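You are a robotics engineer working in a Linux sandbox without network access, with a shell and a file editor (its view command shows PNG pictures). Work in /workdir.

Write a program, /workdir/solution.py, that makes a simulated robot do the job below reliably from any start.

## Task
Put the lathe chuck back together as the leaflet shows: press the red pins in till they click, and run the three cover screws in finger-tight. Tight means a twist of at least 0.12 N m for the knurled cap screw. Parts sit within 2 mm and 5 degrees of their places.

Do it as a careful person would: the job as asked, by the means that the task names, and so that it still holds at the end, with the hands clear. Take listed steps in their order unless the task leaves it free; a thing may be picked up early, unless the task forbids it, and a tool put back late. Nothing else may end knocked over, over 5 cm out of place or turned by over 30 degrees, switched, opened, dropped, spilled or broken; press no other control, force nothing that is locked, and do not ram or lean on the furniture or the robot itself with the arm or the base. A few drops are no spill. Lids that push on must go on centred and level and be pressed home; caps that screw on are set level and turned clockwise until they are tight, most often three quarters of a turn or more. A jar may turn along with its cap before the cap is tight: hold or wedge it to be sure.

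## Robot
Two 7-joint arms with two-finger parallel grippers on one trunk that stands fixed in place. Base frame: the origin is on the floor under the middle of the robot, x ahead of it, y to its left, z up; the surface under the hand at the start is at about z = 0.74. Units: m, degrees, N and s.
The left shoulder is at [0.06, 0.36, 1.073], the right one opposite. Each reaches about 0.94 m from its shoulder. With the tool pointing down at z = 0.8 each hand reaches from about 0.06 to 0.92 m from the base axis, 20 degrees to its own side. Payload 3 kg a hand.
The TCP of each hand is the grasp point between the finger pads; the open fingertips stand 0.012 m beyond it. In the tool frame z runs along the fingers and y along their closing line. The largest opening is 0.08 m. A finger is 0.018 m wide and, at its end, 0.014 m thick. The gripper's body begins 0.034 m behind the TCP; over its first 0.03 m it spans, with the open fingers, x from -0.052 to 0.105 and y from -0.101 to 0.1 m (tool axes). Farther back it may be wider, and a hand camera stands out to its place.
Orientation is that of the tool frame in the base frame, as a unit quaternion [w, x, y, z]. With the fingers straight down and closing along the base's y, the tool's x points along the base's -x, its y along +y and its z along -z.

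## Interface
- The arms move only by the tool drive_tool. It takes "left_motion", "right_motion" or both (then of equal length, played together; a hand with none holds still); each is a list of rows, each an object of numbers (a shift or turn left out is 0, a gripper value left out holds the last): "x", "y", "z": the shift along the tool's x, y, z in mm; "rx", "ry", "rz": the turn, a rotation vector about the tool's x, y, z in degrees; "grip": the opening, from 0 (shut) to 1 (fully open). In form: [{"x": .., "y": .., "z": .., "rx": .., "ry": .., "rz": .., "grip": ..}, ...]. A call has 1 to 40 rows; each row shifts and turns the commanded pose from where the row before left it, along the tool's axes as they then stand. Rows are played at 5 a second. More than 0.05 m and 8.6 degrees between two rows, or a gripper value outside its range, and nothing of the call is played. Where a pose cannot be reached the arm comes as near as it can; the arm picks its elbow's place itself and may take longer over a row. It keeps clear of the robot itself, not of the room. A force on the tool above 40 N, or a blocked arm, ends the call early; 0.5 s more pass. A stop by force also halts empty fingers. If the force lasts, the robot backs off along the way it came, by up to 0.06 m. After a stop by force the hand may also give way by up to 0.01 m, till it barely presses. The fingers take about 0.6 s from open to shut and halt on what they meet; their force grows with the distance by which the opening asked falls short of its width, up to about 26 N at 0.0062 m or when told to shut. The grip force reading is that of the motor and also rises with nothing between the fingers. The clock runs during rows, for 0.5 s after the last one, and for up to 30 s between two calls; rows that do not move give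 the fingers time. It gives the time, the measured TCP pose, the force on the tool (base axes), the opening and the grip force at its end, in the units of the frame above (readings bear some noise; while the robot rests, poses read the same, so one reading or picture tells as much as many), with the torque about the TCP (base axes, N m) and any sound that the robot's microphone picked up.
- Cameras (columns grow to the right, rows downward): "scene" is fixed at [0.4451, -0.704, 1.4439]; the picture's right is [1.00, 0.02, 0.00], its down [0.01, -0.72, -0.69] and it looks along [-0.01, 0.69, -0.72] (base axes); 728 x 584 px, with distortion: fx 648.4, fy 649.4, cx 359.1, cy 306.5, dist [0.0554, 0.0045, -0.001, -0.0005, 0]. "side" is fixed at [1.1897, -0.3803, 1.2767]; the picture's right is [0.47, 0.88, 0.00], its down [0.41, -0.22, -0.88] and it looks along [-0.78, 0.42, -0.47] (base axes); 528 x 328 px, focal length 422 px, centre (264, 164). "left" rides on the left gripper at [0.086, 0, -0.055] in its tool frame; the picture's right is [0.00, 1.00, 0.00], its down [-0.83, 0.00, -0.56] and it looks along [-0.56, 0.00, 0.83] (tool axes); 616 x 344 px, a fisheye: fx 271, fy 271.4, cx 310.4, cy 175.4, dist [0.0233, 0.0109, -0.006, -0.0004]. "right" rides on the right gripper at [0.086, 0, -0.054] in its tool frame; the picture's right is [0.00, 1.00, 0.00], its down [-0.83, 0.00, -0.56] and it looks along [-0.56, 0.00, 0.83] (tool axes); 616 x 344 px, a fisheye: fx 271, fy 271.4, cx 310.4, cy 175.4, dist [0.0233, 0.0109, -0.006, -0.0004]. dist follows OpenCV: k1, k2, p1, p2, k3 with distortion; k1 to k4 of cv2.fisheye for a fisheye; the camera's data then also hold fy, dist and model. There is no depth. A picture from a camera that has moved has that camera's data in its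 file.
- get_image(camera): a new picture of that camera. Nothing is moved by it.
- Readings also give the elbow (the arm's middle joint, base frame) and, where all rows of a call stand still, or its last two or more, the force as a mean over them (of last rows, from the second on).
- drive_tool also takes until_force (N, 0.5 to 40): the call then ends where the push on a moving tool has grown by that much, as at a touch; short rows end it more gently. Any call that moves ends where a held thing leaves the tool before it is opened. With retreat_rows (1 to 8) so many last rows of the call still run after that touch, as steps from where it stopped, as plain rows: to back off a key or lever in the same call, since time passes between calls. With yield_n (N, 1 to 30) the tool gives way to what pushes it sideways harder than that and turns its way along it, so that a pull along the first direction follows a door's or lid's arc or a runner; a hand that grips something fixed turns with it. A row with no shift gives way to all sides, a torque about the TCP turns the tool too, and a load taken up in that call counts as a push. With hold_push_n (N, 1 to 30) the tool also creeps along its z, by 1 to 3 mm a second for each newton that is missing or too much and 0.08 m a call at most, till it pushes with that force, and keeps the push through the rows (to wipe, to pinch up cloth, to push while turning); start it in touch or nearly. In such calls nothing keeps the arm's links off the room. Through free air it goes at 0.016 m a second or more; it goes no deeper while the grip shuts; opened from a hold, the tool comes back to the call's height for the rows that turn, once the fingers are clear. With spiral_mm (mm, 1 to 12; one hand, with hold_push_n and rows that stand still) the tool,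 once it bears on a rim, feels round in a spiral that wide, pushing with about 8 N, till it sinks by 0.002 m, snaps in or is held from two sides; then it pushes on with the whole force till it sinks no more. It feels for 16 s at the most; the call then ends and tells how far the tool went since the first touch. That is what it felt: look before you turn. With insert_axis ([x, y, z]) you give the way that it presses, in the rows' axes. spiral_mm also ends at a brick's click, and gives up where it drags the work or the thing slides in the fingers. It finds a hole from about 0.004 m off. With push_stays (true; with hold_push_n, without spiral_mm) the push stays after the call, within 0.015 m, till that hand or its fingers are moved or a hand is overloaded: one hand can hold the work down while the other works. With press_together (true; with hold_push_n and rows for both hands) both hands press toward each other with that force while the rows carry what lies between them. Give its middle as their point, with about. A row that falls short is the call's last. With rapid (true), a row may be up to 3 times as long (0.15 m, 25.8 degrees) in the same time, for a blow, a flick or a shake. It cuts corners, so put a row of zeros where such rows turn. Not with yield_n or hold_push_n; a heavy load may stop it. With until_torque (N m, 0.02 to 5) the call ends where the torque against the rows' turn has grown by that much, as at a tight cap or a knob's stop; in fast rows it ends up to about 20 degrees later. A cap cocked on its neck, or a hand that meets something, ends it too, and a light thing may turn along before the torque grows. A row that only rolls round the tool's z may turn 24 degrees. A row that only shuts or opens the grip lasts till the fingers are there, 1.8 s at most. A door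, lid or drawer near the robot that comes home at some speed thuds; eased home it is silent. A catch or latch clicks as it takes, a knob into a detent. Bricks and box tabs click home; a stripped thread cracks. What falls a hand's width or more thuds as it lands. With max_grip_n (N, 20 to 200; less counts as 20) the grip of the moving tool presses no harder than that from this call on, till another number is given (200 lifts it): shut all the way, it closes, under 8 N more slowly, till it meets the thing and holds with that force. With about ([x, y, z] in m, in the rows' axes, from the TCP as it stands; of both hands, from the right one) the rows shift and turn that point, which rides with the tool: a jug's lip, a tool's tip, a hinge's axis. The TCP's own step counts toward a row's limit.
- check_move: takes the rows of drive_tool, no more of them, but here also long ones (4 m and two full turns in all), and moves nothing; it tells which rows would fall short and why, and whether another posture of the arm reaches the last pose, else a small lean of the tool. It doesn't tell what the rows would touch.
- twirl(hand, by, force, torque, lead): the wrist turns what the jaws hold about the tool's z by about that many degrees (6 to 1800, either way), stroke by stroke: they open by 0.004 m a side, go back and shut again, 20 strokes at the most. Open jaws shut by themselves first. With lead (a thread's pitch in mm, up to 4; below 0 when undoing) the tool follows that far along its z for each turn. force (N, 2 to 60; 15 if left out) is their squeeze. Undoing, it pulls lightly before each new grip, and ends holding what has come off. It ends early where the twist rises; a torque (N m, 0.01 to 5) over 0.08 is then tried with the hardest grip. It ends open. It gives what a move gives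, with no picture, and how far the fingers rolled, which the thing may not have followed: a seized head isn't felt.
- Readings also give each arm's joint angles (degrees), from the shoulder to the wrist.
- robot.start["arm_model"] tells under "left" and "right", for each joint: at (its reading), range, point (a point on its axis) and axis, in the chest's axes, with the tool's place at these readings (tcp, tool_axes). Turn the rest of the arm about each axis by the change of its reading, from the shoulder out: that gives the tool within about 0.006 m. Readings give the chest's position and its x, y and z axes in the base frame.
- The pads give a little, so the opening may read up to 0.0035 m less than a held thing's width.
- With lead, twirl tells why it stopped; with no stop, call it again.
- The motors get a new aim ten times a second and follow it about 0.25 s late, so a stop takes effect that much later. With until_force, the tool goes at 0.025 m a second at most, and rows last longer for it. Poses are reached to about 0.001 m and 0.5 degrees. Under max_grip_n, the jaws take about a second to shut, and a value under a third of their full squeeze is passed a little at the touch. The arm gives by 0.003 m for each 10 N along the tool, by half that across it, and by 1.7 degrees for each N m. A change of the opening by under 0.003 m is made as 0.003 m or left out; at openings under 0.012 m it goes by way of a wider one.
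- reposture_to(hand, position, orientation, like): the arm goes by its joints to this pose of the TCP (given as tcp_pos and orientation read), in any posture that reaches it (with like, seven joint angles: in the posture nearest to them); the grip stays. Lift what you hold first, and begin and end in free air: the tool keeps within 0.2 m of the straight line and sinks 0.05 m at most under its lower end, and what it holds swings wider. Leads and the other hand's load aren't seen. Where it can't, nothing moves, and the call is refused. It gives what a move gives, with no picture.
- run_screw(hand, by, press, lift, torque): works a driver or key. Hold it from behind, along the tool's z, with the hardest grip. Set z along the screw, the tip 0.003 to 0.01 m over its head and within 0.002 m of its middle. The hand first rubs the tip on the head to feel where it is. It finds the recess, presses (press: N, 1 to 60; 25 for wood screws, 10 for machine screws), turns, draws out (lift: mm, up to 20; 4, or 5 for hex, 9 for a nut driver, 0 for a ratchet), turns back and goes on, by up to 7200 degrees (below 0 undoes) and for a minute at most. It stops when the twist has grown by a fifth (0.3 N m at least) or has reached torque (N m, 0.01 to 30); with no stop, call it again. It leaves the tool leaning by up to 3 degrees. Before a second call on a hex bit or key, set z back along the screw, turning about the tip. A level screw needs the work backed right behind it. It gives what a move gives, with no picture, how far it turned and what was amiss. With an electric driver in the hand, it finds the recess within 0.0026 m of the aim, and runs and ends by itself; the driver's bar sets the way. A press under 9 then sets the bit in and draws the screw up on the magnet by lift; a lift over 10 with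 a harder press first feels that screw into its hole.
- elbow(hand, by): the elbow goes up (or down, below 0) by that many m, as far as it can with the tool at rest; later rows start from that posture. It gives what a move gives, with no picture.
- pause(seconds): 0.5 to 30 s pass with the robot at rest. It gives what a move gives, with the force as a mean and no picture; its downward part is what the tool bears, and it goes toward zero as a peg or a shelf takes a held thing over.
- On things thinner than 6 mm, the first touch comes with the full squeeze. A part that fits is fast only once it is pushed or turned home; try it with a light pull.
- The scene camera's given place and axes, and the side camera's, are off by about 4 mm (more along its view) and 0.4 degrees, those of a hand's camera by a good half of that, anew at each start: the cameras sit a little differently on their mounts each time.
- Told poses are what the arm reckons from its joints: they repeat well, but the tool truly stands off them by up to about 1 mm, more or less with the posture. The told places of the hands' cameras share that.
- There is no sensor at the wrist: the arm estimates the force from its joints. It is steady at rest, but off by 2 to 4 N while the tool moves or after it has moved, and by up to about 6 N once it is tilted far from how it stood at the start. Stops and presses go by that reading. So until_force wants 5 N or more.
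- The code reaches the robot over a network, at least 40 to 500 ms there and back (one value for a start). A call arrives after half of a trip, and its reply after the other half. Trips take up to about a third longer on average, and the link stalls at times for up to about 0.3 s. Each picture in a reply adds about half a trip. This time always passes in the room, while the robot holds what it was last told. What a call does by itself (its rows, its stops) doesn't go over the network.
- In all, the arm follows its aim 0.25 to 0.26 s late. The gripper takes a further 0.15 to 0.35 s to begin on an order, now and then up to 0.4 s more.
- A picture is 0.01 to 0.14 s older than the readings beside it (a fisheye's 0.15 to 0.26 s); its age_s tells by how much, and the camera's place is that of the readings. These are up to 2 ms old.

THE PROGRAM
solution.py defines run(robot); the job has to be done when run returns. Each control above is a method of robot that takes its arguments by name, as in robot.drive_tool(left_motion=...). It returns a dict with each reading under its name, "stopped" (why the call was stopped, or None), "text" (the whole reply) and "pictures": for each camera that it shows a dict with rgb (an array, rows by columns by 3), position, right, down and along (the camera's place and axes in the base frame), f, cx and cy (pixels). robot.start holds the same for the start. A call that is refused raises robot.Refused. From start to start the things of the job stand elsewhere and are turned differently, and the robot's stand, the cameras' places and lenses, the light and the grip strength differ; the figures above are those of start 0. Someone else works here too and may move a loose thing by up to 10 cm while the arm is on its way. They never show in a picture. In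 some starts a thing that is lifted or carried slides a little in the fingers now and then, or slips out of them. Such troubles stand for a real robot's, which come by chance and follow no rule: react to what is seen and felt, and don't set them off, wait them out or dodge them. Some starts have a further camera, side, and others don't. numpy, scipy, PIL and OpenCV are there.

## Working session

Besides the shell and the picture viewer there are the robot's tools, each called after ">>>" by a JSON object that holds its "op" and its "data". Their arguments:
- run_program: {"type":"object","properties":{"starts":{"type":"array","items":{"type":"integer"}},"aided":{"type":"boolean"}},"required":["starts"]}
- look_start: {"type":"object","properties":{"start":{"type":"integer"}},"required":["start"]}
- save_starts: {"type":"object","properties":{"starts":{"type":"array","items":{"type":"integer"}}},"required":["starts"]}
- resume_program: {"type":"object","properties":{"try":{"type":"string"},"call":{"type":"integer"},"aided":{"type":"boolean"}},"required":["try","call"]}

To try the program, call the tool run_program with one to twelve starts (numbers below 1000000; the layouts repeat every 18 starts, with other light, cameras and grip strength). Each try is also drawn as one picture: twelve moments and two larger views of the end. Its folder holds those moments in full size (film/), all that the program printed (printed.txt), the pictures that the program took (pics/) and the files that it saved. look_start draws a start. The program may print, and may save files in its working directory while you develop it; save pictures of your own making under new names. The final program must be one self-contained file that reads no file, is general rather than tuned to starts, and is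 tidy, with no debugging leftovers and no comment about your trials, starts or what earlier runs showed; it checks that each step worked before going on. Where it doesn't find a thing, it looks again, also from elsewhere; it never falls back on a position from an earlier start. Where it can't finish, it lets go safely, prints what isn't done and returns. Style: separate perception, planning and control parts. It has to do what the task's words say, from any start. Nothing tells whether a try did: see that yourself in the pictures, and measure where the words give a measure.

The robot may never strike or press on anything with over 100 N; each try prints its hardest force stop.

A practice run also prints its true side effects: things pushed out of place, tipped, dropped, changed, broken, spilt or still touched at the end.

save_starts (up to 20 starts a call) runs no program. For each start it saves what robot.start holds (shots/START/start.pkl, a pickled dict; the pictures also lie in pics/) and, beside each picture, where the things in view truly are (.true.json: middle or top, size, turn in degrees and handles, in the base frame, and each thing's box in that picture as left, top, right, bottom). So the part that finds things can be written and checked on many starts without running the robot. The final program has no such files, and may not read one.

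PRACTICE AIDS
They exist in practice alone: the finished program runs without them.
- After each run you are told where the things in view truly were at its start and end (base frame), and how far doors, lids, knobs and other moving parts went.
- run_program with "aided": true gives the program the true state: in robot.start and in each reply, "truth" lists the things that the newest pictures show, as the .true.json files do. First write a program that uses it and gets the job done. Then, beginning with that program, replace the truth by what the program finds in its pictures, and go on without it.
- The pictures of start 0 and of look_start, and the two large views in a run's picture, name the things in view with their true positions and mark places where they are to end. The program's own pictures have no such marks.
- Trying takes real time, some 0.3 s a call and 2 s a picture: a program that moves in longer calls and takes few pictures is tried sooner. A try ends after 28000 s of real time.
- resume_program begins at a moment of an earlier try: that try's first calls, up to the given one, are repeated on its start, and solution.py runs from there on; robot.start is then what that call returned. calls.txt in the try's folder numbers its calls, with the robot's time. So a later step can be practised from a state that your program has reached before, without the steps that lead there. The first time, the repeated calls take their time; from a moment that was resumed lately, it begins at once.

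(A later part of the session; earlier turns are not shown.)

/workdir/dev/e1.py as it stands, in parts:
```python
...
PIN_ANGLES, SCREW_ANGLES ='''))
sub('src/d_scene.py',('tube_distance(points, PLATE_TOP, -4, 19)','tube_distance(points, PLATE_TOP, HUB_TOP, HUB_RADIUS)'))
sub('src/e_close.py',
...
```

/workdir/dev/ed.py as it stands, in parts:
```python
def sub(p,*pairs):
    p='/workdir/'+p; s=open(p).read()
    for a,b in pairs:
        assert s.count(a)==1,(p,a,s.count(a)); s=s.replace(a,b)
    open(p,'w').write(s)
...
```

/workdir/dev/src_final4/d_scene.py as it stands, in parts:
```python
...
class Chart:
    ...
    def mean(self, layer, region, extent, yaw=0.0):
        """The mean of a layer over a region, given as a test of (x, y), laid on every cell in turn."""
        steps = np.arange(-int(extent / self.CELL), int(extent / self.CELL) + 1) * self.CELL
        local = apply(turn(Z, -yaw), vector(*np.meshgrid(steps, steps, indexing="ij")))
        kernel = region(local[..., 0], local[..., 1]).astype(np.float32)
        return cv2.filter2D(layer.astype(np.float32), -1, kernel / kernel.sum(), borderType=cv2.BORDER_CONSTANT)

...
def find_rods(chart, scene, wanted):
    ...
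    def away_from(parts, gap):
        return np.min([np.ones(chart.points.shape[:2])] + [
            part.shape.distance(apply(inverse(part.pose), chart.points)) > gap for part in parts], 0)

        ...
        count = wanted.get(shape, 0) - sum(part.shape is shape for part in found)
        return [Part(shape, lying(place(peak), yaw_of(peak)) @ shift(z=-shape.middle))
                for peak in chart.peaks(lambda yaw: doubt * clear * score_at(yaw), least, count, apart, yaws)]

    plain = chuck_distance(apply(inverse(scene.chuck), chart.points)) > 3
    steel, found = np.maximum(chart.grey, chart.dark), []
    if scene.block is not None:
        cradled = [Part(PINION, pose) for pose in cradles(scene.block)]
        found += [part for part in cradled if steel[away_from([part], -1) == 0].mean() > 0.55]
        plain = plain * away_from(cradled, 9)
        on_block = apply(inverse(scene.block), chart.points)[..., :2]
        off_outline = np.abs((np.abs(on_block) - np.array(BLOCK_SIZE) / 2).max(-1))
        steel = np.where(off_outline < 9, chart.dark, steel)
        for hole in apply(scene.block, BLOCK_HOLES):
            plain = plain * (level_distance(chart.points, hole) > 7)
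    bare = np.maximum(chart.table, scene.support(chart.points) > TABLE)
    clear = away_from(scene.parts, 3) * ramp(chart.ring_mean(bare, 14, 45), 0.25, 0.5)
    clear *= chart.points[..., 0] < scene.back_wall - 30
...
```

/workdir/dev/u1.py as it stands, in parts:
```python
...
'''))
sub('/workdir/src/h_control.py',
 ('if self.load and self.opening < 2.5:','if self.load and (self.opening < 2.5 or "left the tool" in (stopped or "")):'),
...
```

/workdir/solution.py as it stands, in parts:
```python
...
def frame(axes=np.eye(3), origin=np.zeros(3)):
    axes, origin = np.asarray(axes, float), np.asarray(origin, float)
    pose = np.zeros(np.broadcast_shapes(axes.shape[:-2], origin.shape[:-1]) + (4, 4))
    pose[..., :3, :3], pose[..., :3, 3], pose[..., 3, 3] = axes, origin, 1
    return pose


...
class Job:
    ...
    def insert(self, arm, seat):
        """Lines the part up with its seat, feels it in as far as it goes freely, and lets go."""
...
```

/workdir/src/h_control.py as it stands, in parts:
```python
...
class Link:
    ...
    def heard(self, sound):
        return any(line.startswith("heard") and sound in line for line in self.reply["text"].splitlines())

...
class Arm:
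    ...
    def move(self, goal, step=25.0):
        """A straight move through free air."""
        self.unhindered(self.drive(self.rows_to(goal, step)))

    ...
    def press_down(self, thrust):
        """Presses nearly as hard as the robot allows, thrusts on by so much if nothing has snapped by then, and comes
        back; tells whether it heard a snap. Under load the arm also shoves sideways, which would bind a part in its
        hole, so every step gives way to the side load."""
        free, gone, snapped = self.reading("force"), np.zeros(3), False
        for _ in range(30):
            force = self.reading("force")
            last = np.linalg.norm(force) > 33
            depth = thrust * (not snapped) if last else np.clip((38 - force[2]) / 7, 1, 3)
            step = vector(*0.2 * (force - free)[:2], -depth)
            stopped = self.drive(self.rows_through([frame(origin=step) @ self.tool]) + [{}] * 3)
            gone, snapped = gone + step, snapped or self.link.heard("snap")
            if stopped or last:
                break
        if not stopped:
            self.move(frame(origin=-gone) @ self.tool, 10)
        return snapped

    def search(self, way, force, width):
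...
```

```bash
cd /workdir && cat src/i_job.py
```

```text
# ======================================================================================================
# The job
# ======================================================================================================

class Job:
    ATTEMPTS = 11
    # Rounds of places for the left camera, mirrored for the right one: x, y, and the tool's yaw and pitch.
    OVERVIEWS = [[(420, 200, 180, 20), (660, 330, 180, 20)], [(600, 30, 180, 30), (430, 400, 180, 28)],
                 [(380, 10, 180, 15), (670, 220, 150, 22)]]

    def __init__(self, robot):
        link, self.scene = Link(robot), Scene()
        kinematics = {side: Kinematics(robot.start, side) for side in ("left", "right")}
        self.planner = Planner(self.scene, [model.pivots[0] for model in kinematics.values()])
        self.left, self.right = self.arms = [Arm(link, self.planner, *item) for item in kinematics.items()]
        self.left.other, self.right.other = self.right, self.left
        self.seats = ([Seat(GEAR), Seat(RING)] + [Seat(shape, angle) for shape in (PINION, PIN) for angle in PIN_ANGLES]
                      + [Seat(COVER, SCREW_ANGLES[0])] + [Seat(SCREW, angle) for angle in SCREW_ANGLES])

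    def run(self):
        for seat in self.seats:
            earlier = self.seats[:self.seats.index(seat)]
            if all(other.done or other.shape is seat.shape for other in earlier):
                self.persist(seat)
        self.clear_hands()
        for seat in self.seats:
            if not seat.done:
                print("Not done: the %s at %d degrees round the chuck." % (seat.shape.name, seat.angle))
        if all(seat.done for seat in self.seats):
            print("The chuck is together: the pins are pressed home and the screws are tight.")

    def persist(self, seat):
        """Fits one part, looking afresh and trying again after each setback."""
        lost = False
        for attempt in range(self.ATTEMPTS):
            try:
                if attempt:
                    self.recover(seat, attempt, lost)
                elif not self.scene.loose(seat.shape):
                    self.survey(seat.shape, rounds=1)
                return self.fit(seat)
            except (Setback, ValueError) as setback:  # numpy raises ValueError on a picture with nothing to fit
                print("Setback with the %s: %s." % (seat.shape.name, setback))
                lost = isinstance(setback, Lost)
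        self.clear_hands()

    def recover(self, seat, attempt, lost):
        """Frees the hands, and looks for a part that is astray: on the chuck if it may be there, then on the table."""
        astray = seat.part is None and not any(arm.load for arm in self.arms)
        fell_on_chuck = lost and any(self.scene.over_chuck(place(arm.tool), 50) for arm in self.arms)
        self.clear_hands()
        if astray and self.left.chuck is not None and (fell_on_chuck or attempt % 4 == 0) and self.search_chuck(seat):
            return
        if seat.part is None and (astray or not self.scene.loose(seat.shape)):
            self.survey(seat.shape, rounds=1 + attempt // 3)

    def clear_hands(self):
        """Leaves tight places, lays down what the hands hold, and parks them."""
        for action in (self.back_out, self.empty_hand, Arm.park, self.let_go):
            for arm in sorted(self.arms, key=lambda arm: arm.load is not None):
                try:
                    action(arm)
                except Setback as setback:
                    print("Setback while clearing the hands: %s." % setback)

    @staticmethod
    def back_out(arm):
        if arm.load is None and arm.way_out and arm.opening > 2.5:
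            arm.grip(min(arm.opening + 7, FULL_OPENING))
        arm.withdraw()

    def empty_hand(self, arm):
        if arm.load:
            arm.take_turn()
            self.set_down(arm)

    @staticmethod
    def let_go(arm):
        """The last resort for a load: it is lowered where the hand is, until it touches."""
        if arm.load:
            arm.way_out = [arm.tool]
            arm.feel(raised(arm.tool, TABLE - arm.tool[2, 3]), 6, 10)
            arm.release(min(arm.opening + 10, FULL_OPENING))
            arm.withdraw()

    # ---- looking ----

    def survey(self, needed, rounds):
        """Looks over the table, from further places as long as the chuck or the part needed is missing."""
        wanted, views = Counter(seat.shape for seat in self.seats if seat.part is None), []
        if self.scene.chuck is None:
            for arm in self.arms:
                if arm.tool[2, 3] < 1060:
                    arm.move(raised(arm.tool, 1070 - arm.tool[2, 3]))
        for done, spots in enumerate(self.OVERVIEWS, 1):
            for arm in sorted(self.arms, key=lambda arm: arm.parked):
                views += self.overview(arm, spots)
            read_scene(self.scene, views, wanted)
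            if done >= rounds and self.scene.loose(needed) and self.scene.leaflet is not None:
                break
        if not self.scene.loose(needed):
            raise Setback("it is nowhere to be seen")
        for arm in sorted(self.arms, key=lambda arm: arm.parked):
            if arm.chuck is None:
                self.measure_chuck(arm)

    @staticmethod
    def overview(arm, spots):
        arm.take_turn()
        arm.grip(FULL_OPENING)
        views = []
        for x, y, yaw, pitch in spots:
            tool = downward(np.zeros(3), yaw * arm.sign, pitch)
            arm.travel(frame(origin=vector(x, y * arm.sign, 1145) - place(tool @ arm.mount)) @ tool)
            views.append(arm.look())
        if arm.mount_score < 0.65:
            fit = calibrate_mount(views)
            if fit.score > arm.mount_score:
                arm.mount, arm.mount_score = fit.pose, fit.score
        for view in views:
            view.mount = arm.mount
        return views

    def measure_chuck(self, arm):
        """Each arm measures the chuck for itself, so that its own errors drop out."""
        views = arm.close_views(place(self.scene.chuck), (160, 200))
        fit = locate_chuck(self.scene.chuck, views, (0, 60) if arm.other.chuck is None else (0,))
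        if fit.score < CHUCK.least_score:
            if arm.other.chuck is None:
                self.scene.chuck = None
            raise Setback("the chuck is not where it seemed to be")
        arm.chuck = self.scene.chuck = fit.pose

    def search_chuck(self, seat):
        """Tells whether the seat's part is found on the chuck, in its seat or out of it."""
        arm, expected = seat.arm or self.left, seat.pose(self.scene.chuck, seat.let_go)
        views = arm.close_views(place(expected), (170, 210))
        part = find_on_chuck(self.scene, seat.shape, views, expected)
        if seat.shape is GEAR and (part is None or seat.in_line(part, self.scene.chuck)):
            part = Part(GEAR, expected) if self.feel_for_gear(arm, seat) else None
        if part:
            self.scene.parts.append(part)
            if seat.holds(part, self.scene.chuck):
                seat.arm, seat.part, part.fitted = arm, part, True
        return part is not None

    def feel_for_gear(self, arm, seat):
        """Tells whether the gear is in its seat, where its edges are too dark to tell in a picture."""
        grip = downward(place(seat.pose(arm.chuck)) + GEAR.grip_height * Z, 180)
        self.come_to(arm, raised(grip, seat.entry), seat.release_opening)
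        seated = arm.feel(grip, 8, 2.5) < 1.8 and arm.close_on(GEAR.width)
        arm.release(seat.release_opening)
        arm.withdraw()
        return seated

    def inspect(self, arm, part):
        views = arm.close_views(part.centre, (190, 240) if isinstance(part.shape, Disc) else (140, 180, 230), [part])
        if not locate(self.scene, part, views):
            self.scene.parts.remove(part)
            self.scene.dismissed.append((part.shape, part.centre))
            raise Setback("it is not where it was seen")

    def inspect_with_either(self, arm, part):
        """Has the other arm look if this one cannot; returns the one that did."""
        with suppress(NoWay):
            self.inspect(arm, part)
            return arm
        self.scene.dismissed.append((part.shape, part.centre))
        self.inspect(arm.other, part)
        return arm.other

    def check_hold(self, arm):
        """Looks at how the part sits in the fingers now."""
        shape, held = arm.load
        fit = locate_held(shape, arm.look(), held)
        if fit.score < GLANCE_SCORE:
            raise Setback("it cannot be made out in the fingers")
        arm.load = shape, fit.pose

    # ---- fetching ----

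    def fetch(self, seat):
        """Ends with a part for the seat in a hand, held the way it goes in; returns that arm."""
        part = self.scene.easiest(seat.shape)
        arm = self.left if part.centre[1] > (150 if seat.shape in (PIN, SCREW) else 0) else self.right
        try:
            for _ in range(4):
                arm = self.inspect_with_either(arm, part)
                grasp = plan_grasp(self.planner, [arm, arm.other], part, seat)
                if grasp.arm is not arm:
                    arm = grasp.arm
                    self.inspect(arm, part)
                    grasp = plan_grasp(self.planner, [arm], part, seat)
                self.pick(grasp, part)
                if grasp.direct:
                    return self.hand_over(arm, seat) if seat.shape in (PIN, SCREW) else arm
                part = self.set_down(arm)
            raise Setback("it will not lie so that it can be taken")
        except Setback:
            self.scene.troubles.append(part.centre)
            raise

    def pick(self, grasp, part):
        arm, hover = grasp.arm, raised(grasp.tool, HOVER)
        arm.grip(grasp.opening)
        arm.travel(hover)
        arm.settle(hover, 1.5)
        if self.scene.trouble_with(part) < 2 and has_moved(self.scene, part, arm.look()):
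            raise Setback("it has been moved")
        arm.way_out = [hover]
        self.scene.misses.append(grasp.tool)
        if arm.feel(raised(grasp.tool, 10), 10, 5) > 3 or arm.feel(grasp.tool, 8, 2) > 1.6:
            raise Setback("the fingers met something on the way down")
        held = inverse(arm.tool) @ part.pose
        if not arm.close_on(grasp.width):
            raise Setback("the fingers closed to %.1f mm, which is not its width" % arm.opening)
        if grasp.width:
            held[1, 3] -= apply(held, part.shape.head * Z)[1]
        arm.load, arm.way_out = (part.shape, held), [raised(arm.tool, 15)]
        self.scene.parts.remove(part)
        arm.withdraw()
        self.scene.misses.pop()

    def set_down(self, arm):
        """Lays the load on the table; returns it as a loose part."""
        tool = plan_set_down(self.planner, arm)
        arm.travel(raised(tool, CARRY_HEIGHT))
        arm.way_out = [raised(tool, HOVER)]
        arm.feel(raised(tool, -1), 6)
        part = Part(arm.load[0], arm.tool @ arm.load[1])
        arm.release(min(arm.opening + 10, FULL_OPENING))
        arm.withdraw()
        self.scene.parts.append(part)
        return part

    def hand_over(self, holder, seat):
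        """The other hand takes the pin or screw by its head, so that it points along that hand's fingers."""
        taker, shape = holder.other, seat.shape
        offer, take = plan_meeting(self.planner, holder, place(seat.pose(self.scene.chuck)))
        holder.travel(offer)
        holder.settle(offer, 1.5)
        offered = holder.tool @ holder.load[1]
        taker.grip(shape.width + 8)
        taker.travel(offered @ take @ shift(z=-70))
        taker.way_out, holder.way_out = [taker.tool], [holder.tool @ shift(z=-50)]
        for _ in range(3):
            taker.move(offered @ take @ shift(z=-22), 15)
            expected, fit = offered, locate_offered(shape, taker.look(), offered, holder.tool)
            if fit.score < GLANCE_SCORE:
                raise Setback("the other hand cannot make it out")
            offered = fit.pose
            holder.load = shape, inverse(holder.tool) @ offered
            if np.abs(difference(expected, offered)[:5]).max() < 2:
                break
        taker.move(offered @ take @ shift(z=-14))
        if taker.feel(offered @ take, 8, 2) > 1.6 or not taker.close_on(shape.width):
            raise Setback("the other hand did not get hold of it")
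        held = inverse(taker.tool) @ offered @ take @ shift(z=HEAD_GRIP)
        held[1, 3] = 0
        holder.release(22)
        taker.load, taker.way_out = (shape, held), []
        holder.withdraw()
        taker.take_turn()
        return taker

    # ---- fitting ----

    def fit(self, seat):
        if seat.part is None:
            seat.arm = self.fetch(seat)
            self.insert(seat.arm, seat)
        finish = {PINION: self.push_pinion, PIN: self.press_pin, COVER: self.check_cover, SCREW: self.run_screw_in}
        if seat.shape in finish:
            finish[seat.shape](seat.arm, seat)
        seat.done = True
        for arm in self.arms:
            arm.withdraw()

    def insert(self, arm, seat):
        """Lines the part up with its seat, feels it in as far as it goes freely, and lets go."""
        def tool(short):
            return seat.pose(arm.chuck, short) @ turn(Z, roll) @ inverse(arm.load[1])

        def short_of_let_go():
            return (place(tool(seat.let_go)) - place(arm.tool)) @ way

        if seat.shape is SCREW:
            yaw, stroke = plan_stroke(self.planner, arm, seat)
            roll = yaw_of(seat.pose(arm.chuck)) - yaw
        else:
            cost = placing_costs(self.planner, arm, seat, arm.load[1][None], slack=1.5)[0]
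            if not np.isfinite(cost).any():
                raise Setback("the hand cannot reach its place")
            roll = seat.rolls[cost.argmin()]
        way = unit(place(tool(0)) - place(tool(1)))
        arm.travel(tool(seat.entry + 5))
        arm.way_out = [arm.tool, raised(arm.tool, 25)]
        self.check_hold(arm)
        arm.move(tool(seat.entry + 1))
        arm.settle(tool(seat.entry - 2))
        beyond = 0 if seat.shape is PINION else 2
        arm.feel(tool(seat.let_go - beyond), 8, 2.5)
        if short_of_let_go() > 1.8:
            arm.search(way, 10, 4)
            arm.feel(tool(seat.let_go - beyond), 8, 2.5)
        if short_of_let_go() > 1.8:
            raise Setback("it stuck %.1f mm short of its place" % short_of_let_go())
        if seat.shape is SCREW:
            self.start_thread(arm, stroke)
        arm.release(seat.release_opening)
        seat.part = Part(seat.shape, seat.pose(self.scene.chuck), fitted=True)
        self.scene.parts.append(seat.part)

    def unseat(self, seat, reason):
        self.scene.parts.remove(seat.part)
        seat.part = None
        raise Lost(reason)

    def come_to(self, arm, pose, opening):
        """Brings the fingers to a pose at the chuck, from close by or from anywhere."""
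        if not arm.way_out:
            arm.take_turn()
            arm.grip(opening)
            arm.travel(raised(pose, 25))
        arm.way_out = [pose, raised(pose, 25)]
        arm.settle(pose, 1.2)
        arm.grip(opening)

    def push_pinion(self, arm, seat):
        """Pushes the pinion home with the side of the shut fingers."""
        def tool(short):
            return downward(place(seat.pose(arm.chuck, short + PAD_HALF)) + 5.5 * Z, yaw)

        yaws = yaw_of(arm.chuck) + seat.angle + np.array([0, 180])
        yaw = yaws[np.abs(wrap(yaws - yaw_of(arm.tool))).argmin()]
        self.come_to(arm, tool(seat.let_go + 5), 0)
        short = arm.feel(tool(-4), 14, 2) - 4
        if short < -1.4:
            self.unseat(seat, "it is not in its bore")
        if short > 1.5:
            raise Setback("it stands %.1f mm out of its bore" % short)

    def head_height(self, arm, seat, yaw):
        """Feels with the shut fingertips how far the head of a pin or screw stands above where it is to end."""
        self.come_to(arm, seat.fingertips(arm.chuck, seat.let_go + 5, yaw), 0)
        height = arm.feel(seat.fingertips(arm.chuck, -4, yaw), 7, 1.5) - 4
        arm.move(arm.way_out[0])
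        if height < -2.5:
            self.unseat(seat, "it is not in its hole")
        return height

    def press_pin(self, arm, seat):
        """Presses the pin, harder each time, until it has clicked down."""
        just_set, clicked = bool(arm.way_out), False
        yaw = yaw_of(arm.tool) if just_set else 180
        height = self.head_height(arm, seat, yaw)
        if just_set and not (3.6 < height < 8.5 or abs(height) < 1.2):
            self.unseat(seat, "it does not stand in its hole")
        for thrust in (0, 4, 7, 10):
            arm.drive([{"grip": 0}])  # a stop by force leaves the fingers slack
            clicked = arm.press_down(thrust) or clicked
            if self.head_height(arm, seat, yaw) < (2.2 if clicked else 0.8):
                return
        self.unseat(seat, "it does not click down")

    def check_cover(self, arm, seat):
        """Looks whether the cover lies flat with its ears over the holes; if not, it counts as loose again."""
        arm.withdraw()
        home, cover = seat.pose(arm.chuck), seat.part
        fit = locate_disc(self.scene, cover, arm.close_views(place(home), (170, 210), [cover]))
        error = wrap(difference(home, fit.pose), 120)
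        if fit.score < COVER.least_score:
            self.unseat(seat, "it is not on the chuck")
        if np.abs(error).max() > 1.7:
            cover.pose, cover.fitted, seat.part = fit.pose, False, None
            raise Setback("it does not lie in its place")

    def start_thread(self, arm, stroke):
        """The first stroke, about the screw's own axis however it sits in the fingers."""
        axis, angles = place(arm.tool @ arm.load[1]), np.arange(8, stroke + 1, 8)
        arm.drive(arm.rows_through(upright(axis - vector(z=angles * SCREW_PITCH / 360), -angles)
                                   @ frame(origin=-axis) @ arm.tool), until_torque=0.3)

    def run_screw_in(self, arm, seat):
        """Turns the screw in until its head is felt to be down, and then until it is measured to be tight."""
        yaw, stroke = plan_stroke(self.planner, arm, seat)
        for leeway in (1.2, 1.2, 2, 2):
            height = self.head_height(arm, seat, yaw_of(arm.tool) if arm.way_out else yaw)
            if height > leeway:
                self.run_down(arm, seat, yaw, stroke, height)
            elif self.tighten(arm, seat, yaw, height):
                return
        raise Setback("it does not get tight")

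    def run_down(self, arm, seat, yaw, stroke, height):
        """Turns the screw by a little more than its head has left to go."""
        for _ in range(2 + int(2000 / stroke)):
            self.regrip(arm, seat, yaw, max(height - 1.5, -0.3))
            arm.drive([{"rz": 24, "z": 24 * SCREW_PITCH / 360}] * (stroke // 24), until_torque=0.5)
            height -= ((yaw + 10 - yaw_of(arm.tool)) % 360 - 10) * SCREW_PITCH / 360
            arm.release(seat.release_opening)
            if height < -0.5:
                break

    def tighten(self, arm, seat, yaw, height):
        """Twists till the pads slip, easing to a halt; tells whether the screw has twice borne the twist asked for.
        The pads bite hardest just before one of the head's six corners, so the strokes vary until they end there."""
        length, borne = 22, 0
        for _ in range(14):
            self.regrip(arm, seat, yaw, height - 0.9)
            arm.drive([{"rz": (length - 4) / 6}] * 6 + [{"rz": 0.5}] * 8)
            if arm.release(seat.release_opening) >= TIGHT:
                borne += 1
            else:
                length = 10 + (length + 3) % 60
            if borne == 2:
                return True
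        return False

    def regrip(self, arm, seat, yaw, height):
        """Swings the open fingers back to this yaw, and shuts them on a screw head that stands at this height."""
        pose = downward(place(seat.pose(arm.chuck, height)) + HEAD_GRIP * Z, yaw)
        arm.grip(seat.release_opening)
        back = (yaw - yaw_of(arm.tool) + 30) % 360 - 30
        count = int(np.ceil(abs(back) / 24))
        if count:
            arm.drive([{"rz": float(-back / count)}] * count)
        arm.way_out = [raised(pose, 35)]
        arm.settle(pose, 0.9)
        if not arm.close_on(SCREW.width):
            self.unseat(seat, "it is not in its hole")


def run(robot):
    Job(robot).run()
```

```bash
cd /workdir && python - <<'E'
import sys; sys.path.insert(0,'dev')
from ed import sub
sub('src/h_control.py',("""            self.move(frame(origin=-gone) @ self.tool, 10)
        return snapped
""","""            self.move(frame(origin=-gone) @ self.tool, 10)
        return snapped or self.link.heard("snap")
"""))
sub('src/d_scene.py',("""        found += [part for part in cradled if steel[away_from([part], -1) == 0].mean() > 0.55]
""","""        found += [part for part in cradled if (steel - 0.55)[away_from([part], -1) == 0].sum() > 0]
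"""))
E
python dev/build.py final && awk 'length>120' solution.py | wc -l && cp solution.py dev/solution_final5.py && rm -rf dev/src_final5 && cp -r src dev/src_final5 && python -c "import solution" && python -m pyflakes solution.py 2>&1 | head
```

```text
final 2170 lines
0
python3.13: No module named pyflakes
```

>>> {"op": "run_program", "data": {"starts": [21600,21601,21602,21604,21606,21607,21609,21610,21611,21613,21615,21616]}}

```text
start 21600: the program ran to its end; ended at 1352 s after 698 calls; force stops 0; side effects: none; picture: runs/050_start21600/film.png
truly, at the start (base frame, m): scroll gear middle [0.609, 0.278, 0.752], turned 50.0 degrees; thrust ring middle [0.364, 0.267, 0.744], turned 50.0 degrees; back cover middle [0.561, 0.497, 0.75], turned -104.0 degrees; pinion middle [0.37, -0.135, 0.761], turned -77.0 degrees; pinion middle [0.384, -0.198, 0.761], turned -77.0 degrees; pinion middle [0.399, -0.262, 0.761], turned -77.0 degrees; retaining pin middle [0.571, -0.294, 0.746], turned -95.0 degrees; knurled cap screw middle [0.669, 0.166, 0.748], turned 59.0 degrees; retaining pin middle [0.684, -0.002, 0.746], turned -132.0 degrees; knurled cap screw middle [0.357, -0.034, 0.748], turned 94.0 degrees; retaining pin middle [0.64, -0.072, 0.746], turned -151.0 degrees; knurled cap screw middle [0.487, -0.352, 0.748], turned 40.0 degrees; leaflet middle [0.845, 0.052, 0.873], turned -80.0 degrees; parts block middle [0.427, -0.188, 0.749], turned -77.0 degrees
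truly, at the end (base frame, m): scroll gear middle [0.52, 0.1, 0.786], turned 110.0 degrees; thrust ring middle [0.52, 0.1, 0.802], turned -161.0 degrees; back cover middle [0.511, 0.1, 0.817], turned -90.0 degrees; pinion middle [0.569, 0.1, 0.794], turned 90.0 degrees; pinion middle [0.495, 0.143, 0.794], turned -150.0 degrees; pinion middle [0.496, 0.058, 0.794], turned -30.0 degrees; retaining pin middle [0.49, 0.048, 0.81], turned 88.0 degrees; knurled cap screw middle [0.55, 0.152, 0.813], turned -76.0 degrees; retaining pin middle [0.58, 0.1, 0.81], turned -121.0 degrees; knurled cap screw middle [0.46, 0.1, 0.813], turned -54.0 degrees; retaining pin middle [0.49, 0.152, 0.81], turned 91.0 degrees; knurled cap screw middle [0.55, 0.048, 0.813], turned -52.0 degrees; parts block middle [0.427, -0.188, 0.749], turned -77.0 degrees
Setback with the thrust ring: it has been moved.
The chuck is together: the pins are pressed home and the screws are tight.

start 21601: the program ran to its end; ended at 1223 s after 681 calls; force stops 1, the hardest at 40 N; side effects: none; picture: runs/050_start21601/film.png
truly, at the start (base frame, m): scroll gear middle [0.424, 0.202, 0.752], turned -180.0 degrees; thrust ring middle [0.67, 0.181, 0.744], turned -40.0 degrees; back cover middle [0.513, 0.383, 0.75], turned 122.0 degrees; pinion middle [0.557, -0.105, 0.761], turned -78.0 degrees; pinion middle [0.57, -0.168, 0.761], turned -78.0 degrees; pinion middle [0.584, -0.232, 0.761], turned -78.0 degrees; retaining pin middle [0.491, -0.222, 0.746], turned -30.0 degrees; knurled cap screw middle [0.703, 0.092, 0.748], turned 94.0 degrees; retaining pin middle [0.431, 0.07, 0.746], turned -166.0 degrees; knurled cap screw middle [0.405, -0.085, 0.748],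 turned 84.0 degrees; retaining pin middle [0.394, 0.012, 0.746], turned -167.0 degrees; knurled cap screw middle [0.391, -0.202, 0.748], turned -59.0 degrees; parts block middle [0.613, -0.159, 0.749], turned -78.0 degrees; leaflet middle [0.872, 0.158, 0.873], turned -103.0 degrees
truly, at the end (base frame, m): scroll gear middle [0.57, 0.1, 0.786], turned 160.0 degrees; thrust ring middle [0.57, 0.1, 0.802], turned -39.0 degrees; back cover middle [0.574, 0.107, 0.817], turned 151.0 degrees; pinion middle [0.545, 0.143, 0.794], turned -149.0 degrees; pinion middle [0.545, 0.057, 0.794], turned -29.0 degrees; pinion middle [0.619, 0.1, 0.794], turned 90.0 degrees; retaining pin middle [0.63, 0.1, 0.81], turned 88.0 degrees; knurled cap screw middle [0.51, 0.1, 0.813], turned -45.0 degrees; retaining pin middle [0.54, 0.152, 0.81], turned 147.0 degrees; knurled cap screw middle [0.6, 0.048, 0.813], turned -74.0 degrees; retaining pin middle [0.54, 0.048, 0.81], turned -55.0 degrees; knurled cap screw middle [0.6, 0.152, 0.813], turned -51.0 degrees
The chuck is together: the pins are pressed home and the screws are tight.

start 21602: the program ran to its end; ended at 1498 s after 778 calls; force stops 1, the hardest at 92 N; side effects: none; picture: runs/050_start21602/film.png
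truly, at the start (base frame, m): scroll gear middle [0.607, 0.175, 0.752], turned -33.0 degrees; thrust ring middle [0.468, 0.189, 0.744], turned -67.0 degrees; back cover middle [0.508, 0.328, 0.75], turned 92.0 degrees; pinion middle [0.542, -0.162, 0.761], turned -86.0 degrees; pinion middle [0.546, -0.227, 0.761], turned -86.0 degrees; pinion middle [0.551, -0.292, 0.761], turned -86.0 degrees; retaining pin middle [0.378, 0.043, 0.746], turned -8.0 degrees; knurled cap screw middle [0.334, 0.118, 0.748], turned 76.0 degrees; retaining pin middle [0.366, -0.103, 0.746], turned -86.0 degrees; knurled cap screw middle [0.361, -0.012, 0.748], turned -131.0 degrees; retaining pin middle [0.357, -0.298, 0.746], turned -129.0 degrees; knurled cap screw middle [0.421, -0.198, 0.748], turned -36.0 degrees; parts block middle [0.59, -0.224, 0.749], turned -86.0 degrees; leaflet middle [0.808, 0.155, 0.873], turned -86.0 degrees
truly, at the end (base frame, m): scroll gear middle [0.52, 0.05, 0.786], turned -66.0 degrees; thrust ring middle [0.52, 0.05, 0.802], turned -127.0 degrees; back cover middle [0.524, 0.043, 0.817], turned 30.0 degrees; pinion middle [0.495, 0.093, 0.794], turned -150.0 degrees; pinion middle [0.495, 0.008, 0.794], turned -29.0 degrees; pinion middle [0.569, 0.05, 0.794], turned 90.0 degrees; retaining pin middle [0.49, 0.102, 0.81], turned -40.0 degrees; knurled cap screw middle [0.55, -0.002, 0.813], turned -50.0 degrees; retaining pin middle [0.49, -0.002, 0.81], turned -60.0 degrees; knurled cap screw middle [0.46, 0.05, 0.813], turned -71.0 degrees; retaining pin middle [0.58, 0.05, 0.81], turned -82.0 degrees; knurled cap screw middle [0.55, 0.102, 0.813], turned 0.0 degrees; parts block middle [0.59, -0.224, 0.749], turned -86.0 degrees
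Setback with the screw: a move of the left hand was stopped: stopped in row 3 (left hand): the force on the tool passed its limit at 92 N (the readings are from after the stop); the commanded pose is now the measured one.
Setback with the screw: the screw slipped out of the fingers.
The chuck is together: the pins are pressed home and the screws are tight.

start 21604: the program ran to its end; ended at 2047 s after 907 calls; force stops 0; side effects: none; picture: runs/050_start21604/film.png
truly, at the start (base frame, m): scroll gear middle [0.475, 0.141, 0.752], turned -11.0 degrees; thrust ring middle [0.39, -0.046, 0.744], turned -42.0 degrees; back cover middle [0.701, 0.335, 0.75], turned -33.0 degrees; pinion middle [0.52, -0.19, 0.761], turned -91.0 degrees; pinion middle [0.519, -0.255, 0.761], turned -91.0 degrees; pinion middle [0.518, -0.32, 0.761], turned -91.0 degrees; retaining pin middle [0.68, -0.283, 0.746], turned -80.0 degrees; knurled cap screw middle [0.382, -0.191, 0.748], turned 141.0 degrees; retaining pin middle [0.469, -0.087, 0.746], turned 176.0 degrees; knurled cap screw middle [0.776, -0.301, 0.748], turned -125.0 degrees; retaining pin middle [0.503, -0.402, 0.746], turned -103.0 degrees; knurled cap screw middle [0.723, -0.382, 0.748], turned -119.0 degrees; parts block middle [0.563, -0.256, 0.749], turned -91.0 degrees; leaflet middle [0.836, -0.014, 0.873], turned -92.0 degrees
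truly, at the end (base frame, m): scroll gear middle [0.57, 0.0, 0.786], turned 140.0 degrees; thrust ring middle [0.57, 0.001, 0.802], turned 112.0 degrees; back cover middle [0.574, -0.007, 0.817], turned 30.0 degrees; pinion middle [0.619, 0.0, 0.794], turned 89.0 degrees; pinion middle [0.545, 0.043, 0.794], turned -150.0 degrees; pinion middle [0.545, -0.042, 0.794], turned -30.0 degrees; retaining pin middle [0.54, 0.052, 0.81], turned -62.0 degrees; knurled cap screw middle [0.6, -0.052, 0.813], turned -10.0 degrees; retaining pin middle [0.63, 0.0, 0.81], turned -146.0 degrees; knurled cap screw middle [0.6, 0.052, 0.813], turned -58.0 degrees; retaining pin middle [0.54, -0.052, 0.81], turned 153.0 degrees; knurled cap screw middle [0.51, 0.0, 0.813], turned -69.0 degrees; parts block middle [0.563, -0.256, 0.749], turned -91.0 degrees
Setback with the pinion: the pinion slipped out of the fingers.
Setback with the pinion: the pinion slipped out of the fingers.
Setback with the pinion: the pinion slipped out of the fingers.
Setback with the pinion: the pinion slipped out of the fingers.
Setback with the screw: the screw slipped out of the fingers.
Setback with the screw: the screw slipped out of the fingers.
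The chuck is together: the pins are pressed home and the screws are tight.

start 21606: the program ran to its end; ended at 2099 s after 1014 calls; force stops 0; side effects: none; picture: runs/050_start21606/film.png
truly, at the start (base frame, m): scroll gear middle [0.678, 0.209, 0.752], turned 56.0 degrees; thrust ring middle [0.487, 0.233, 0.744], turned -150.0 degrees; back cover middle [0.663, 0.407, 0.75], turned 126.0 degrees; pinion middle [0.618, -0.155, 0.761], turned -92.0 degrees; pinion middle [0.616, -0.22, 0.761], turned -92.0 degrees; pinion middle [0.614, -0.285, 0.761], turned -92.0 degrees; retaining pin middle [0.457, 0.046, 0.746], turned -94.0 degrees; knurled cap screw middle [0.741, 0.017, 0.748], turned -176.0 degrees; retaining pin middle [0.522, -0.179, 0.746], turned 140.0 degrees; knurled cap screw middle [0.879, -0.324, 0.748], turned 141.0 degrees; retaining pin middle [0.771, -0.073, 0.746], turned -10.0 degrees; knurled cap screw middle [0.7, -0.079, 0.748], turned 57.0 degrees; parts block middle [0.66, -0.221, 0.749], turned -92.0 degrees
truly, at the end (base frame, m): scroll gear middle [0.62, 0.05, 0.786], turned -157.0 degrees; thrust ring middle [0.62, 0.05, 0.802], turned 86.0 degrees; back cover middle [0.625, 0.043, 0.817], turned 30.0 degrees; pinion middle [0.669, 0.05, 0.794], turned 90.0 degrees; pinion middle [0.595, 0.093, 0.794], turned -150.0 degrees; pinion middle [0.596, 0.008, 0.794], turned -30.0 degrees; retaining pin middle [0.59, 0.102, 0.81], turned -124.0 degrees; knurled cap screw middle [0.65, 0.102, 0.813], turned 45.0 degrees; retaining pin middle [0.59, -0.002, 0.81], turned -56.0 degrees; knurled cap screw middle [0.56, 0.05, 0.813], turned -74.0 degrees; retaining pin middle [0.68, 0.05, 0.81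], turned 139.0 degrees; knurled cap screw middle [0.65, -0.002, 0.813], turned -13.0 degrees
Setback with the scroll gear: the scroll gear slipped out of the fingers.
Setback with the red pin: the red pin slipped out of the fingers.
Setback with the red pin: the red pin slipped out of the fingers.
Setback with the screw: the screw slipped out of the fingers.
Setback with the screw: the screw slipped out of the fingers.
Setback with the screw: no hand can get at the screw.
Setback with the screw: no hand can get at the screw.
Setback with the screw: the screw slipped out of the fingers.
The chuck is together: the pins are pressed home and the screws are tight.

start 21607: the program ran to its end; ended at 2039 s after 917 calls; force stops 0; side effects: none; picture: runs/050_start21607/film.png
truly, at the start (base frame, m): scroll gear middle [0.567, 0.301, 0.752], turned -74.0 degrees; thrust ring middle [0.347, 0.107, 0.744], turned -62.0 degrees; back cover middle [0.371, 0.348, 0.75], turned -1.0 degrees; pinion middle [0.41, -0.177, 0.761], turned -88.0 degrees; pinion middle [0.413, -0.242, 0.761], turned -88.0 degrees; pinion middle [0.415, -0.307, 0.761], turned -88.0 degrees; retaining pin middle [0.428, -0.073, 0.756], turned -101.0 degrees; knurled cap screw middle [0.584, -0.09, 0.748], turned 49.0 degrees; retaining pin middle [0.476, 0.135, 0.746], turned 0.0 degrees; knurled cap screw middle [0.384, -0.09, 0.748], turned 41.0 degrees; retaining pin middle [0.609, 0.053, 0.746], turned -157.0 degrees; knurled cap screw middle [0.578, -0.14, 0.748], turned -51.0 degrees; leaflet middle [0.759, 0.12, 0.873], turned -95.0 degrees; parts block middle [0.456, -0.241, 0.749], turned -88.0 degrees; felt oil dauber middle [1.03, 0.31, 0.896], turned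 90.0 degrees; sponge middle [1.025, 0.115, 0.866]
truly, at the end (base frame, m): scroll gear middle [0.47, 0.0, 0.786], turned -133.0 degrees; thrust ring middle [0.47, 0.0, 0.802], turned 174.0 degrees; back cover middle [0.474, -0.007, 0.817], turned 30.0 degrees; pinion middle [0.445, 0.043, 0.794], turned -150.0 degrees; pinion middle [0.519, 0.0, 0.794], turned -90.0 degrees; pinion middle [0.445, -0.042, 0.794], turned -30.0 degrees; retaining pin middle [0.53, 0.0, 0.81], turned 56.0 degrees; knurled cap screw middle [0.5, -0.052, 0.813], turned -91.0 degrees; retaining pin middle [0.44, 0.052, 0.81], turned 111.0 degrees; knurled cap screw middle [0.41, 0.0, 0.813], turned -60.0 degrees; retaining pin middle [0.44, -0.052, 0.81], turned 37.0 degrees; knurled cap screw middle [0.5, 0.052, 0.813], turned -50.0 degrees; parts block middle [0.456, -0.241, 0.749], turned -88.0 degrees
truly, parts that move: spray bottle trigger turns from 0 (shut) to 20 (open) degrees: -0 at the start, -0 to -0 on the way, -0 at the end
Setback with the pinion: the pinion slipped out of the fingers.
Setback with the pinion: no hand can get at the pinion.
Setback with the pinion: no hand can get at the pinion.
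Setback with the pinion: no hand can get at the pinion.
Setback with the pinion: no hand can get at the pinion.
Setback with the red pin: the red pin slipped out of the fingers.
The chuck is together: the pins are pressed home and the screws are tight.

start 21609: the program ran to its end; ended at 1525 s after 804 calls; force stops 1, the hardest at 40 N; side effects: none; picture: runs/050_start21609/film.png
truly, at the start (base frame, m): scroll gear middle [0.505, 0.285, 0.752], turned 5.0 degrees; thrust ring middle [0.371, 0.107, 0.744], turned -154.0 degrees; back cover middle [0.513, 0.478, 0.75], turned -128.0 degrees; pinion middle [0.436, -0.087, 0.761], turned -102.0 degrees; pinion middle [0.422, -0.151, 0.761], turned -102.0 degrees; pinion middle [0.409, -0.214, 0.761], turned -102.0 degrees; retaining pin middle [0.639, 0.129, 0.746], turned -59.0 degrees; knurled cap screw middle [0.741, -0.158, 0.748], turned -25.0 degrees; retaining pin middle [0.398, 0.037, 0.746], turned -154.0 degrees; knurled cap screw middle [0.397, -0.032, 0.751], turned 134.0 degrees; retaining pin middle [0.798, -0.153, 0.746], turned 82.0 degrees; knurled cap screw middle [0.476, -0.051, 0.752], turned 0.0 degrees; parts block middle [0.465, -0.16, 0.749], turned -102.0 degrees; leaflet middle [0.786, 0.207, 0.873], turned -90.0 degrees
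truly, at the end (base frame, m): scroll gear middle [0.52, 0.1, 0.786], turned 43.0 degrees; thrust ring middle [0.52, 0.1, 0.802], turned 121.0 degrees; back cover middle [0.524, 0.108, 0.817], turned 150.0 degrees; pinion middle [0.495, 0.143, 0.794], turned -150.0 degrees; pinion middle [0.495, 0.058, 0.794], turned -30.0 degrees; pinion middle [0.569, 0.1, 0.794], turned 90.0 degrees; retaining pin middle [0.49, 0.152, 0.81], turned 24.0 degrees; knurled cap screw middle [0.55, 0.152, 0.813], turned -93.0 degrees; retaining pin middle [0.49, 0.048, 0.81], turned 151.0 degrees; knurled cap screw middle [0.46, 0.1, 0.813], turned 108.0 degrees; retaining pin middle [0.58, 0.1, 0.81], turned -70.0 degrees; knurled cap screw middle [0.55, 0.048, 0.813], turned -77.0 degrees; parts block middle [0.465, -0.16, 0.749], turned -102.0 degrees
Setback with the cover: the cover slipped out of the fingers.
Setback with the screw: the screw slipped out of the fingers.
Setback with the screw: the screw slipped out of the fingers.
The chuck is together: the pins are pressed home and the screws are tight.

start 21610: the program ran to its end; ended at 1364 s after 745 calls; force stops 0; side effects: none; picture: runs/050_start21610/film.png
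truly, at the start (base frame, m): scroll gear middle [0.387, 0.12, 0.752], turned -92.0 degrees; thrust ring middle [0.421, 0.297, 0.744], turned -72.0 degrees; back cover middle [0.583, 0.177, 0.75], turned 48.0 degrees; pinion middle [0.5, -0.205, 0.761], turned -90.0 degrees; pinion middle [0.5, -0.27, 0.761], turned -90.0 degrees; pinion middle [0.5, -0.335, 0.761], turned -90.0 degrees; retaining pin middle [0.81, -0.276, 0.746], turned 101.0 degrees; knurled cap screw middle [0.527, -0.422, 0.748], turned 36.0 degrees; retaining pin middle [0.375, 0.029, 0.746], turned -119.0 degrees; knurled cap screw middle [0.47, -0.127, 0.748], turned -122.0 degrees; retaining pin middle [0.415, -0.276, 0.746], turned -154.0 degrees; knurled cap screw middle [0.64, -0.107, 0.748], turned 59.0 degrees; parts block middle [0.544, -0.27, 0.749], turned -90.0 degrees; leaflet middle [0.818, -0.011, 0.873], turned -81.0 degrees
truly, at the end (base frame, m): scroll gear middle [0.52, 0.0, 0.786], turned 26.0 degrees; thrust ring middle [0.52, 0.0, 0.802], turned -131.0 degrees; back cover middle [0.512, 0.0, 0.817], turned -90.0 degrees; pinion middle [0.569, 0.0, 0.794], turned 90.0 degrees; pinion middle [0.495, 0.043, 0.794], turned -150.0 degrees; pinion middle [0.496, -0.042, 0.794], turned -30.0 degrees; retaining pin middle [0.49, -0.052, 0.81], turned 111.0 degrees; knurled cap screw middle [0.55, -0.052, 0.813], turned -61.0 degrees; retaining pin middle [0.49, 0.052, 0.81], turned -115.0 degrees; knurled cap screw middle [0.55, 0.052, 0.813], turned -63.0 degrees; retaining pin middle [0.58, 0.0, 0.81], turned 58.0 degrees; knurled cap screw middle [0.46, 0.0, 0.813], turned -65.0 degrees; parts block middle [0.544, -0.27, 0.749], turned -90.0 degrees
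Setback with the red pin: the red pin slipped out of the fingers.
The chuck is together: the pins are pressed home and the screws are tight.

start 21611: the program ran to its end; ended at 1219 s after 664 calls; force stops 1, the hardest at 40 N; side effects: none; picture: runs/050_start21611/film.png
truly, at the start (base frame, m): scroll gear middle [0.439, 0.219, 0.752], turned 175.0 degrees; thrust ring middle [0.611, 0.138, 0.744], turned 11.0 degrees; back cover middle [0.546, 0.434, 0.75], turned 170.0 degrees; pinion middle [0.446, -0.172, 0.761], turned -90.0 degrees; pinion middle [0.445, -0.237, 0.761], turned -90.0 degrees; pinion middle [0.445, -0.302, 0.761], turned -90.0 degrees; retaining pin middle [0.64, -0.131, 0.746], turned -104.0 degrees; knurled cap screw middle [0.37, -0.068, 0.748], turned 21.0 degrees; retaining pin middle [0.474, -0.343, 0.756], turned -129.0 degrees; knurled cap screw middle [0.681, -0.199, 0.748], turned -174.0 degrees; retaining pin middle [0.339, -0.18, 0.746], turned 157.0 degrees; knurled cap screw middle [0.504, -0.421, 0.748], turned -177.0 degrees; leaflet middle [0.782, 0.116, 0.873], turned -97.0 degrees; parts block middle [0.489, -0.238, 0.749], turned -90.0 degrees
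truly, at the end (base frame, m): scroll gear middle [0.47, 0.05, 0.786], turned -157.0 degrees; thrust ring middle [0.47, 0.05, 0.802], turned 36.0 degrees; back cover middle [0.474, 0.058, 0.817], turned 150.0 degrees; pinion middle [0.445, 0.093, 0.794], turned -150.0 degrees; pinion middle [0.445, 0.008, 0.794], turned -30.0 degrees; pinion middle [0.519, 0.05, 0.794], turned 90.0 degrees; retaining pin middle [0.44, 0.102, 0.81], turned 88.0 degrees; knurled cap screw middle [0.41, 0.05, 0.813], turned -59.0 degrees; retaining pin middle [0.53, 0.05, 0.81], turned 174.0 degrees; knurled cap screw middle [0.5, -0.002, 0.813], turned -78.0 degrees; retaining pin middle [0.44, -0.002, 0.81], turned 90.0 degrees; knurled cap screw middle [0.5, 0.102, 0.813], turned -64.0 degrees; parts block middle [0.489, -0.238, 0.749], turned -90.0 degrees
The chuck is together: the pins are pressed home and the screws are tight.

start 21613: the program ran to its end; ended at 1374 s after 753 calls; force stops 0; side effects: none; picture: runs/050_start21613/film.png
truly, at the start (base frame, m): scroll gear middle [0.664, 0.167, 0.752], turned -47.0 degrees; thrust ring middle [0.408, -0.017, 0.744], turned 104.0 degrees; back cover middle [0.573, 0.445, 0.75], turned -163.0 degrees; pinion middle [0.441, -0.168, 0.761], turned -71.0 degrees; pinion middle [0.462, -0.229, 0.761], turned -71.0 degrees; pinion middle [0.483, -0.291, 0.761], turned -71.0 degrees; retaining pin middle [0.525, 0.144, 0.746], turned 118.0 degrees; knurled cap screw middle [0.424, 0.064, 0.748], turned 119.0 degrees; retaining pin middle [0.525, -0.384, 0.746], turned -4.0 degrees; knurled cap screw middle [0.713, -0.02, 0.748], turned -80.0 degrees; retaining pin middle [0.503, -0.055, 0.746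], turned -100.0 degrees; knurled cap screw middle [0.764, -0.233, 0.748], turned -37.0 degrees; parts block middle [0.503, -0.215, 0.749], turned -71.0 degrees; leaflet middle [0.874, 0.053, 0.873], turned -88.0 degrees
truly, at the end (base frame, m): scroll gear middle [0.57, 0.05, 0.786], turned 41.0 degrees; thrust ring middle [0.57, 0.05, 0.802], turned -76.0 degrees; back cover middle [0.574, 0.057, 0.817], turned 150.0 degrees; pinion middle [0.545, 0.093, 0.794], turned -150.0 degrees; pinion middle [0.545, 0.007, 0.794], turned -29.0 degrees; pinion middle [0.619, 0.05, 0.794], turned 90.0 degrees; retaining pin middle [0.54, 0.102, 0.81], turned -125.0 degrees; knurled cap screw middle [0.51, 0.05, 0.813], turned -44.0 degrees; retaining pin middle [0.63, 0.05, 0.81], turned 87.0 degrees; knurled cap screw middle [0.6, -0.002, 0.813], turned -48.0 degrees; retaining pin middle [0.54, -0.002, 0.81], turned -57.0 degrees; knurled cap screw middle [0.6, 0.102, 0.813], turned -35.0 degrees; parts block middle [0.503, -0.215, 0.749], turned -71.0 degrees
Setback with the screw: it has been moved.
The chuck is together: the pins are pressed home and the screws are tight.

start 21615: the program ran to its end; ended at 1338 s after 709 calls; force stops 0; side effects: none; picture: runs/050_start21615/film.png
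truly, at the start (base frame, m): scroll gear middle [0.614, 0.106, 0.752], turned -73.0 degrees; thrust ring middle [0.397, 0.121, 0.744], turned -142.0 degrees; back cover middle [0.544, 0.352, 0.75], turned -150.0 degrees; pinion middle [0.507, -0.288, 0.761], turned -77.0 degrees; pinion middle [0.521, -0.351, 0.761], turned -77.0 degrees; pinion middle [0.536, -0.414, 0.761], turned -77.0 degrees; retaining pin middle [0.42, -0.131, 0.746], turned -148.0 degrees; knurled cap screw middle [0.42, 0.035, 0.748], turned 133.0 degrees; retaining pin middle [0.624, -0.216, 0.746], turned 46.0 degrees; knurled cap screw middle [0.707, -0.092, 0.748], turned -90.0 degrees; retaining pin middle [0.724, -0.36, 0.746], turned -8.0 degrees; knurled cap screw middle [0.532, -0.185, 0.748], turned -129.0 degrees; parts block middle [0.564, -0.341, 0.749], turned -77.0 degrees; leaflet middle [0.876, -0.095, 0.873], turned -97.0 degrees
truly, at the end (base frame, m): scroll gear middle [0.57, -0.05, 0.786], turned 74.0 degrees; thrust ring middle [0.57, -0.05, 0.802], turned 154.0 degrees; back cover middle [0.562, -0.049, 0.817], turned -90.0 degrees; pinion middle [0.619, -0.05, 0.794], turned 90.0 degrees; pinion middle [0.545, -0.007, 0.794], turned -150.0 degrees; pinion middle [0.545, -0.092, 0.794], turned -30.0 degrees; retaining pin middle [0.63, -0.05, 0.81], turned 149.0 degrees; knurled cap screw middle [0.51, -0.05, 0.813], turned -75.0 degrees; retaining pin middle [0.54, 0.002, 0.81], turned -114.0 degrees; knurled cap screw middle [0.6, 0.002, 0.813], turned -61.0 degrees; retaining pin middle [0.54, -0.102, 0.81], turned 61.0 degrees; knurled cap screw middle [0.6, -0.102, 0.813], turned 95.0 degrees; parts block middle [0.564, -0.341, 0.749], turned -77.0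 degrees
Setback with the screw: it is not where it was seen.
The chuck is together: the pins are pressed home and the screws are tight.

start 21616: the program ran to its end; ended at 1529 s after 758 calls; force stops 0; side effects: none; picture: runs/050_start21616/film.png
truly, at the start (base frame, m): scroll gear middle [0.374, 0.214, 0.752], turned 164.0 degrees; thrust ring middle [0.44, 0.075, 0.744], turned 129.0 degrees; back cover middle [0.539, 0.408, 0.75], turned 23.0 degrees; pinion middle [0.503, -0.294, 0.761], turned -88.0 degrees; pinion middle [0.505, -0.359, 0.761], turned -88.0 degrees; pinion middle [0.507, -0.424, 0.761], turned -88.0 degrees; retaining pin middle [0.599, -0.062, 0.756], turned -70.0 degrees; knurled cap screw middle [0.75, -0.371, 0.748], turned -104.0 degrees; retaining pin middle [0.513, -0.468, 0.751], turned -129.0 degrees; knurled cap screw middle [0.647, -0.179, 0.748], turned 47.0 degrees; retaining pin middle [0.361, -0.279, 0.746], turned -71.0 degrees; knurled cap screw middle [0.341, -0.344, 0.748], turned 5.0 degrees; parts block middle [0.549, -0.358, 0.749], turned -88.0 degrees; leaflet middle [0.821, -0.074, 0.873], turned -94.0 degrees
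truly, at the end (base frame, m): scroll gear middle [0.52, -0.05, 0.786], turned -42.0 degrees; thrust ring middle [0.52, -0.05, 0.802], turned 160.0 degrees; back cover middle [0.524, -0.042, 0.817], turned 149.0 degrees; pinion middle [0.495, -0.007, 0.794], turned -151.0 degrees; pinion middle [0.495, -0.092, 0.794], turned -30.0 degrees; pinion middle [0.569, -0.05, 0.794], turned 90.0 degrees; retaining pin middle [0.49, 0.002, 0.81], turned -50.0 degrees; knurled cap screw middle [0.55, 0.002, 0.813], turned -63.0 degrees; retaining pin middle [0.58, -0.05, 0.81], turned 67.0 degrees; knurled cap screw middle [0.46, -0.05, 0.813], turned -57.0 degrees; retaining pin middle [0.49, -0.102, 0.81], turned -131.0 degrees; knurled cap screw middle [0.55, -0.102, 0.813], turned -59.0 degrees; parts block middle [0.549, -0.357, 0.749], turned -89.0 degrees
The chuck is together: the pins are pressed home and the screws are tight.
```

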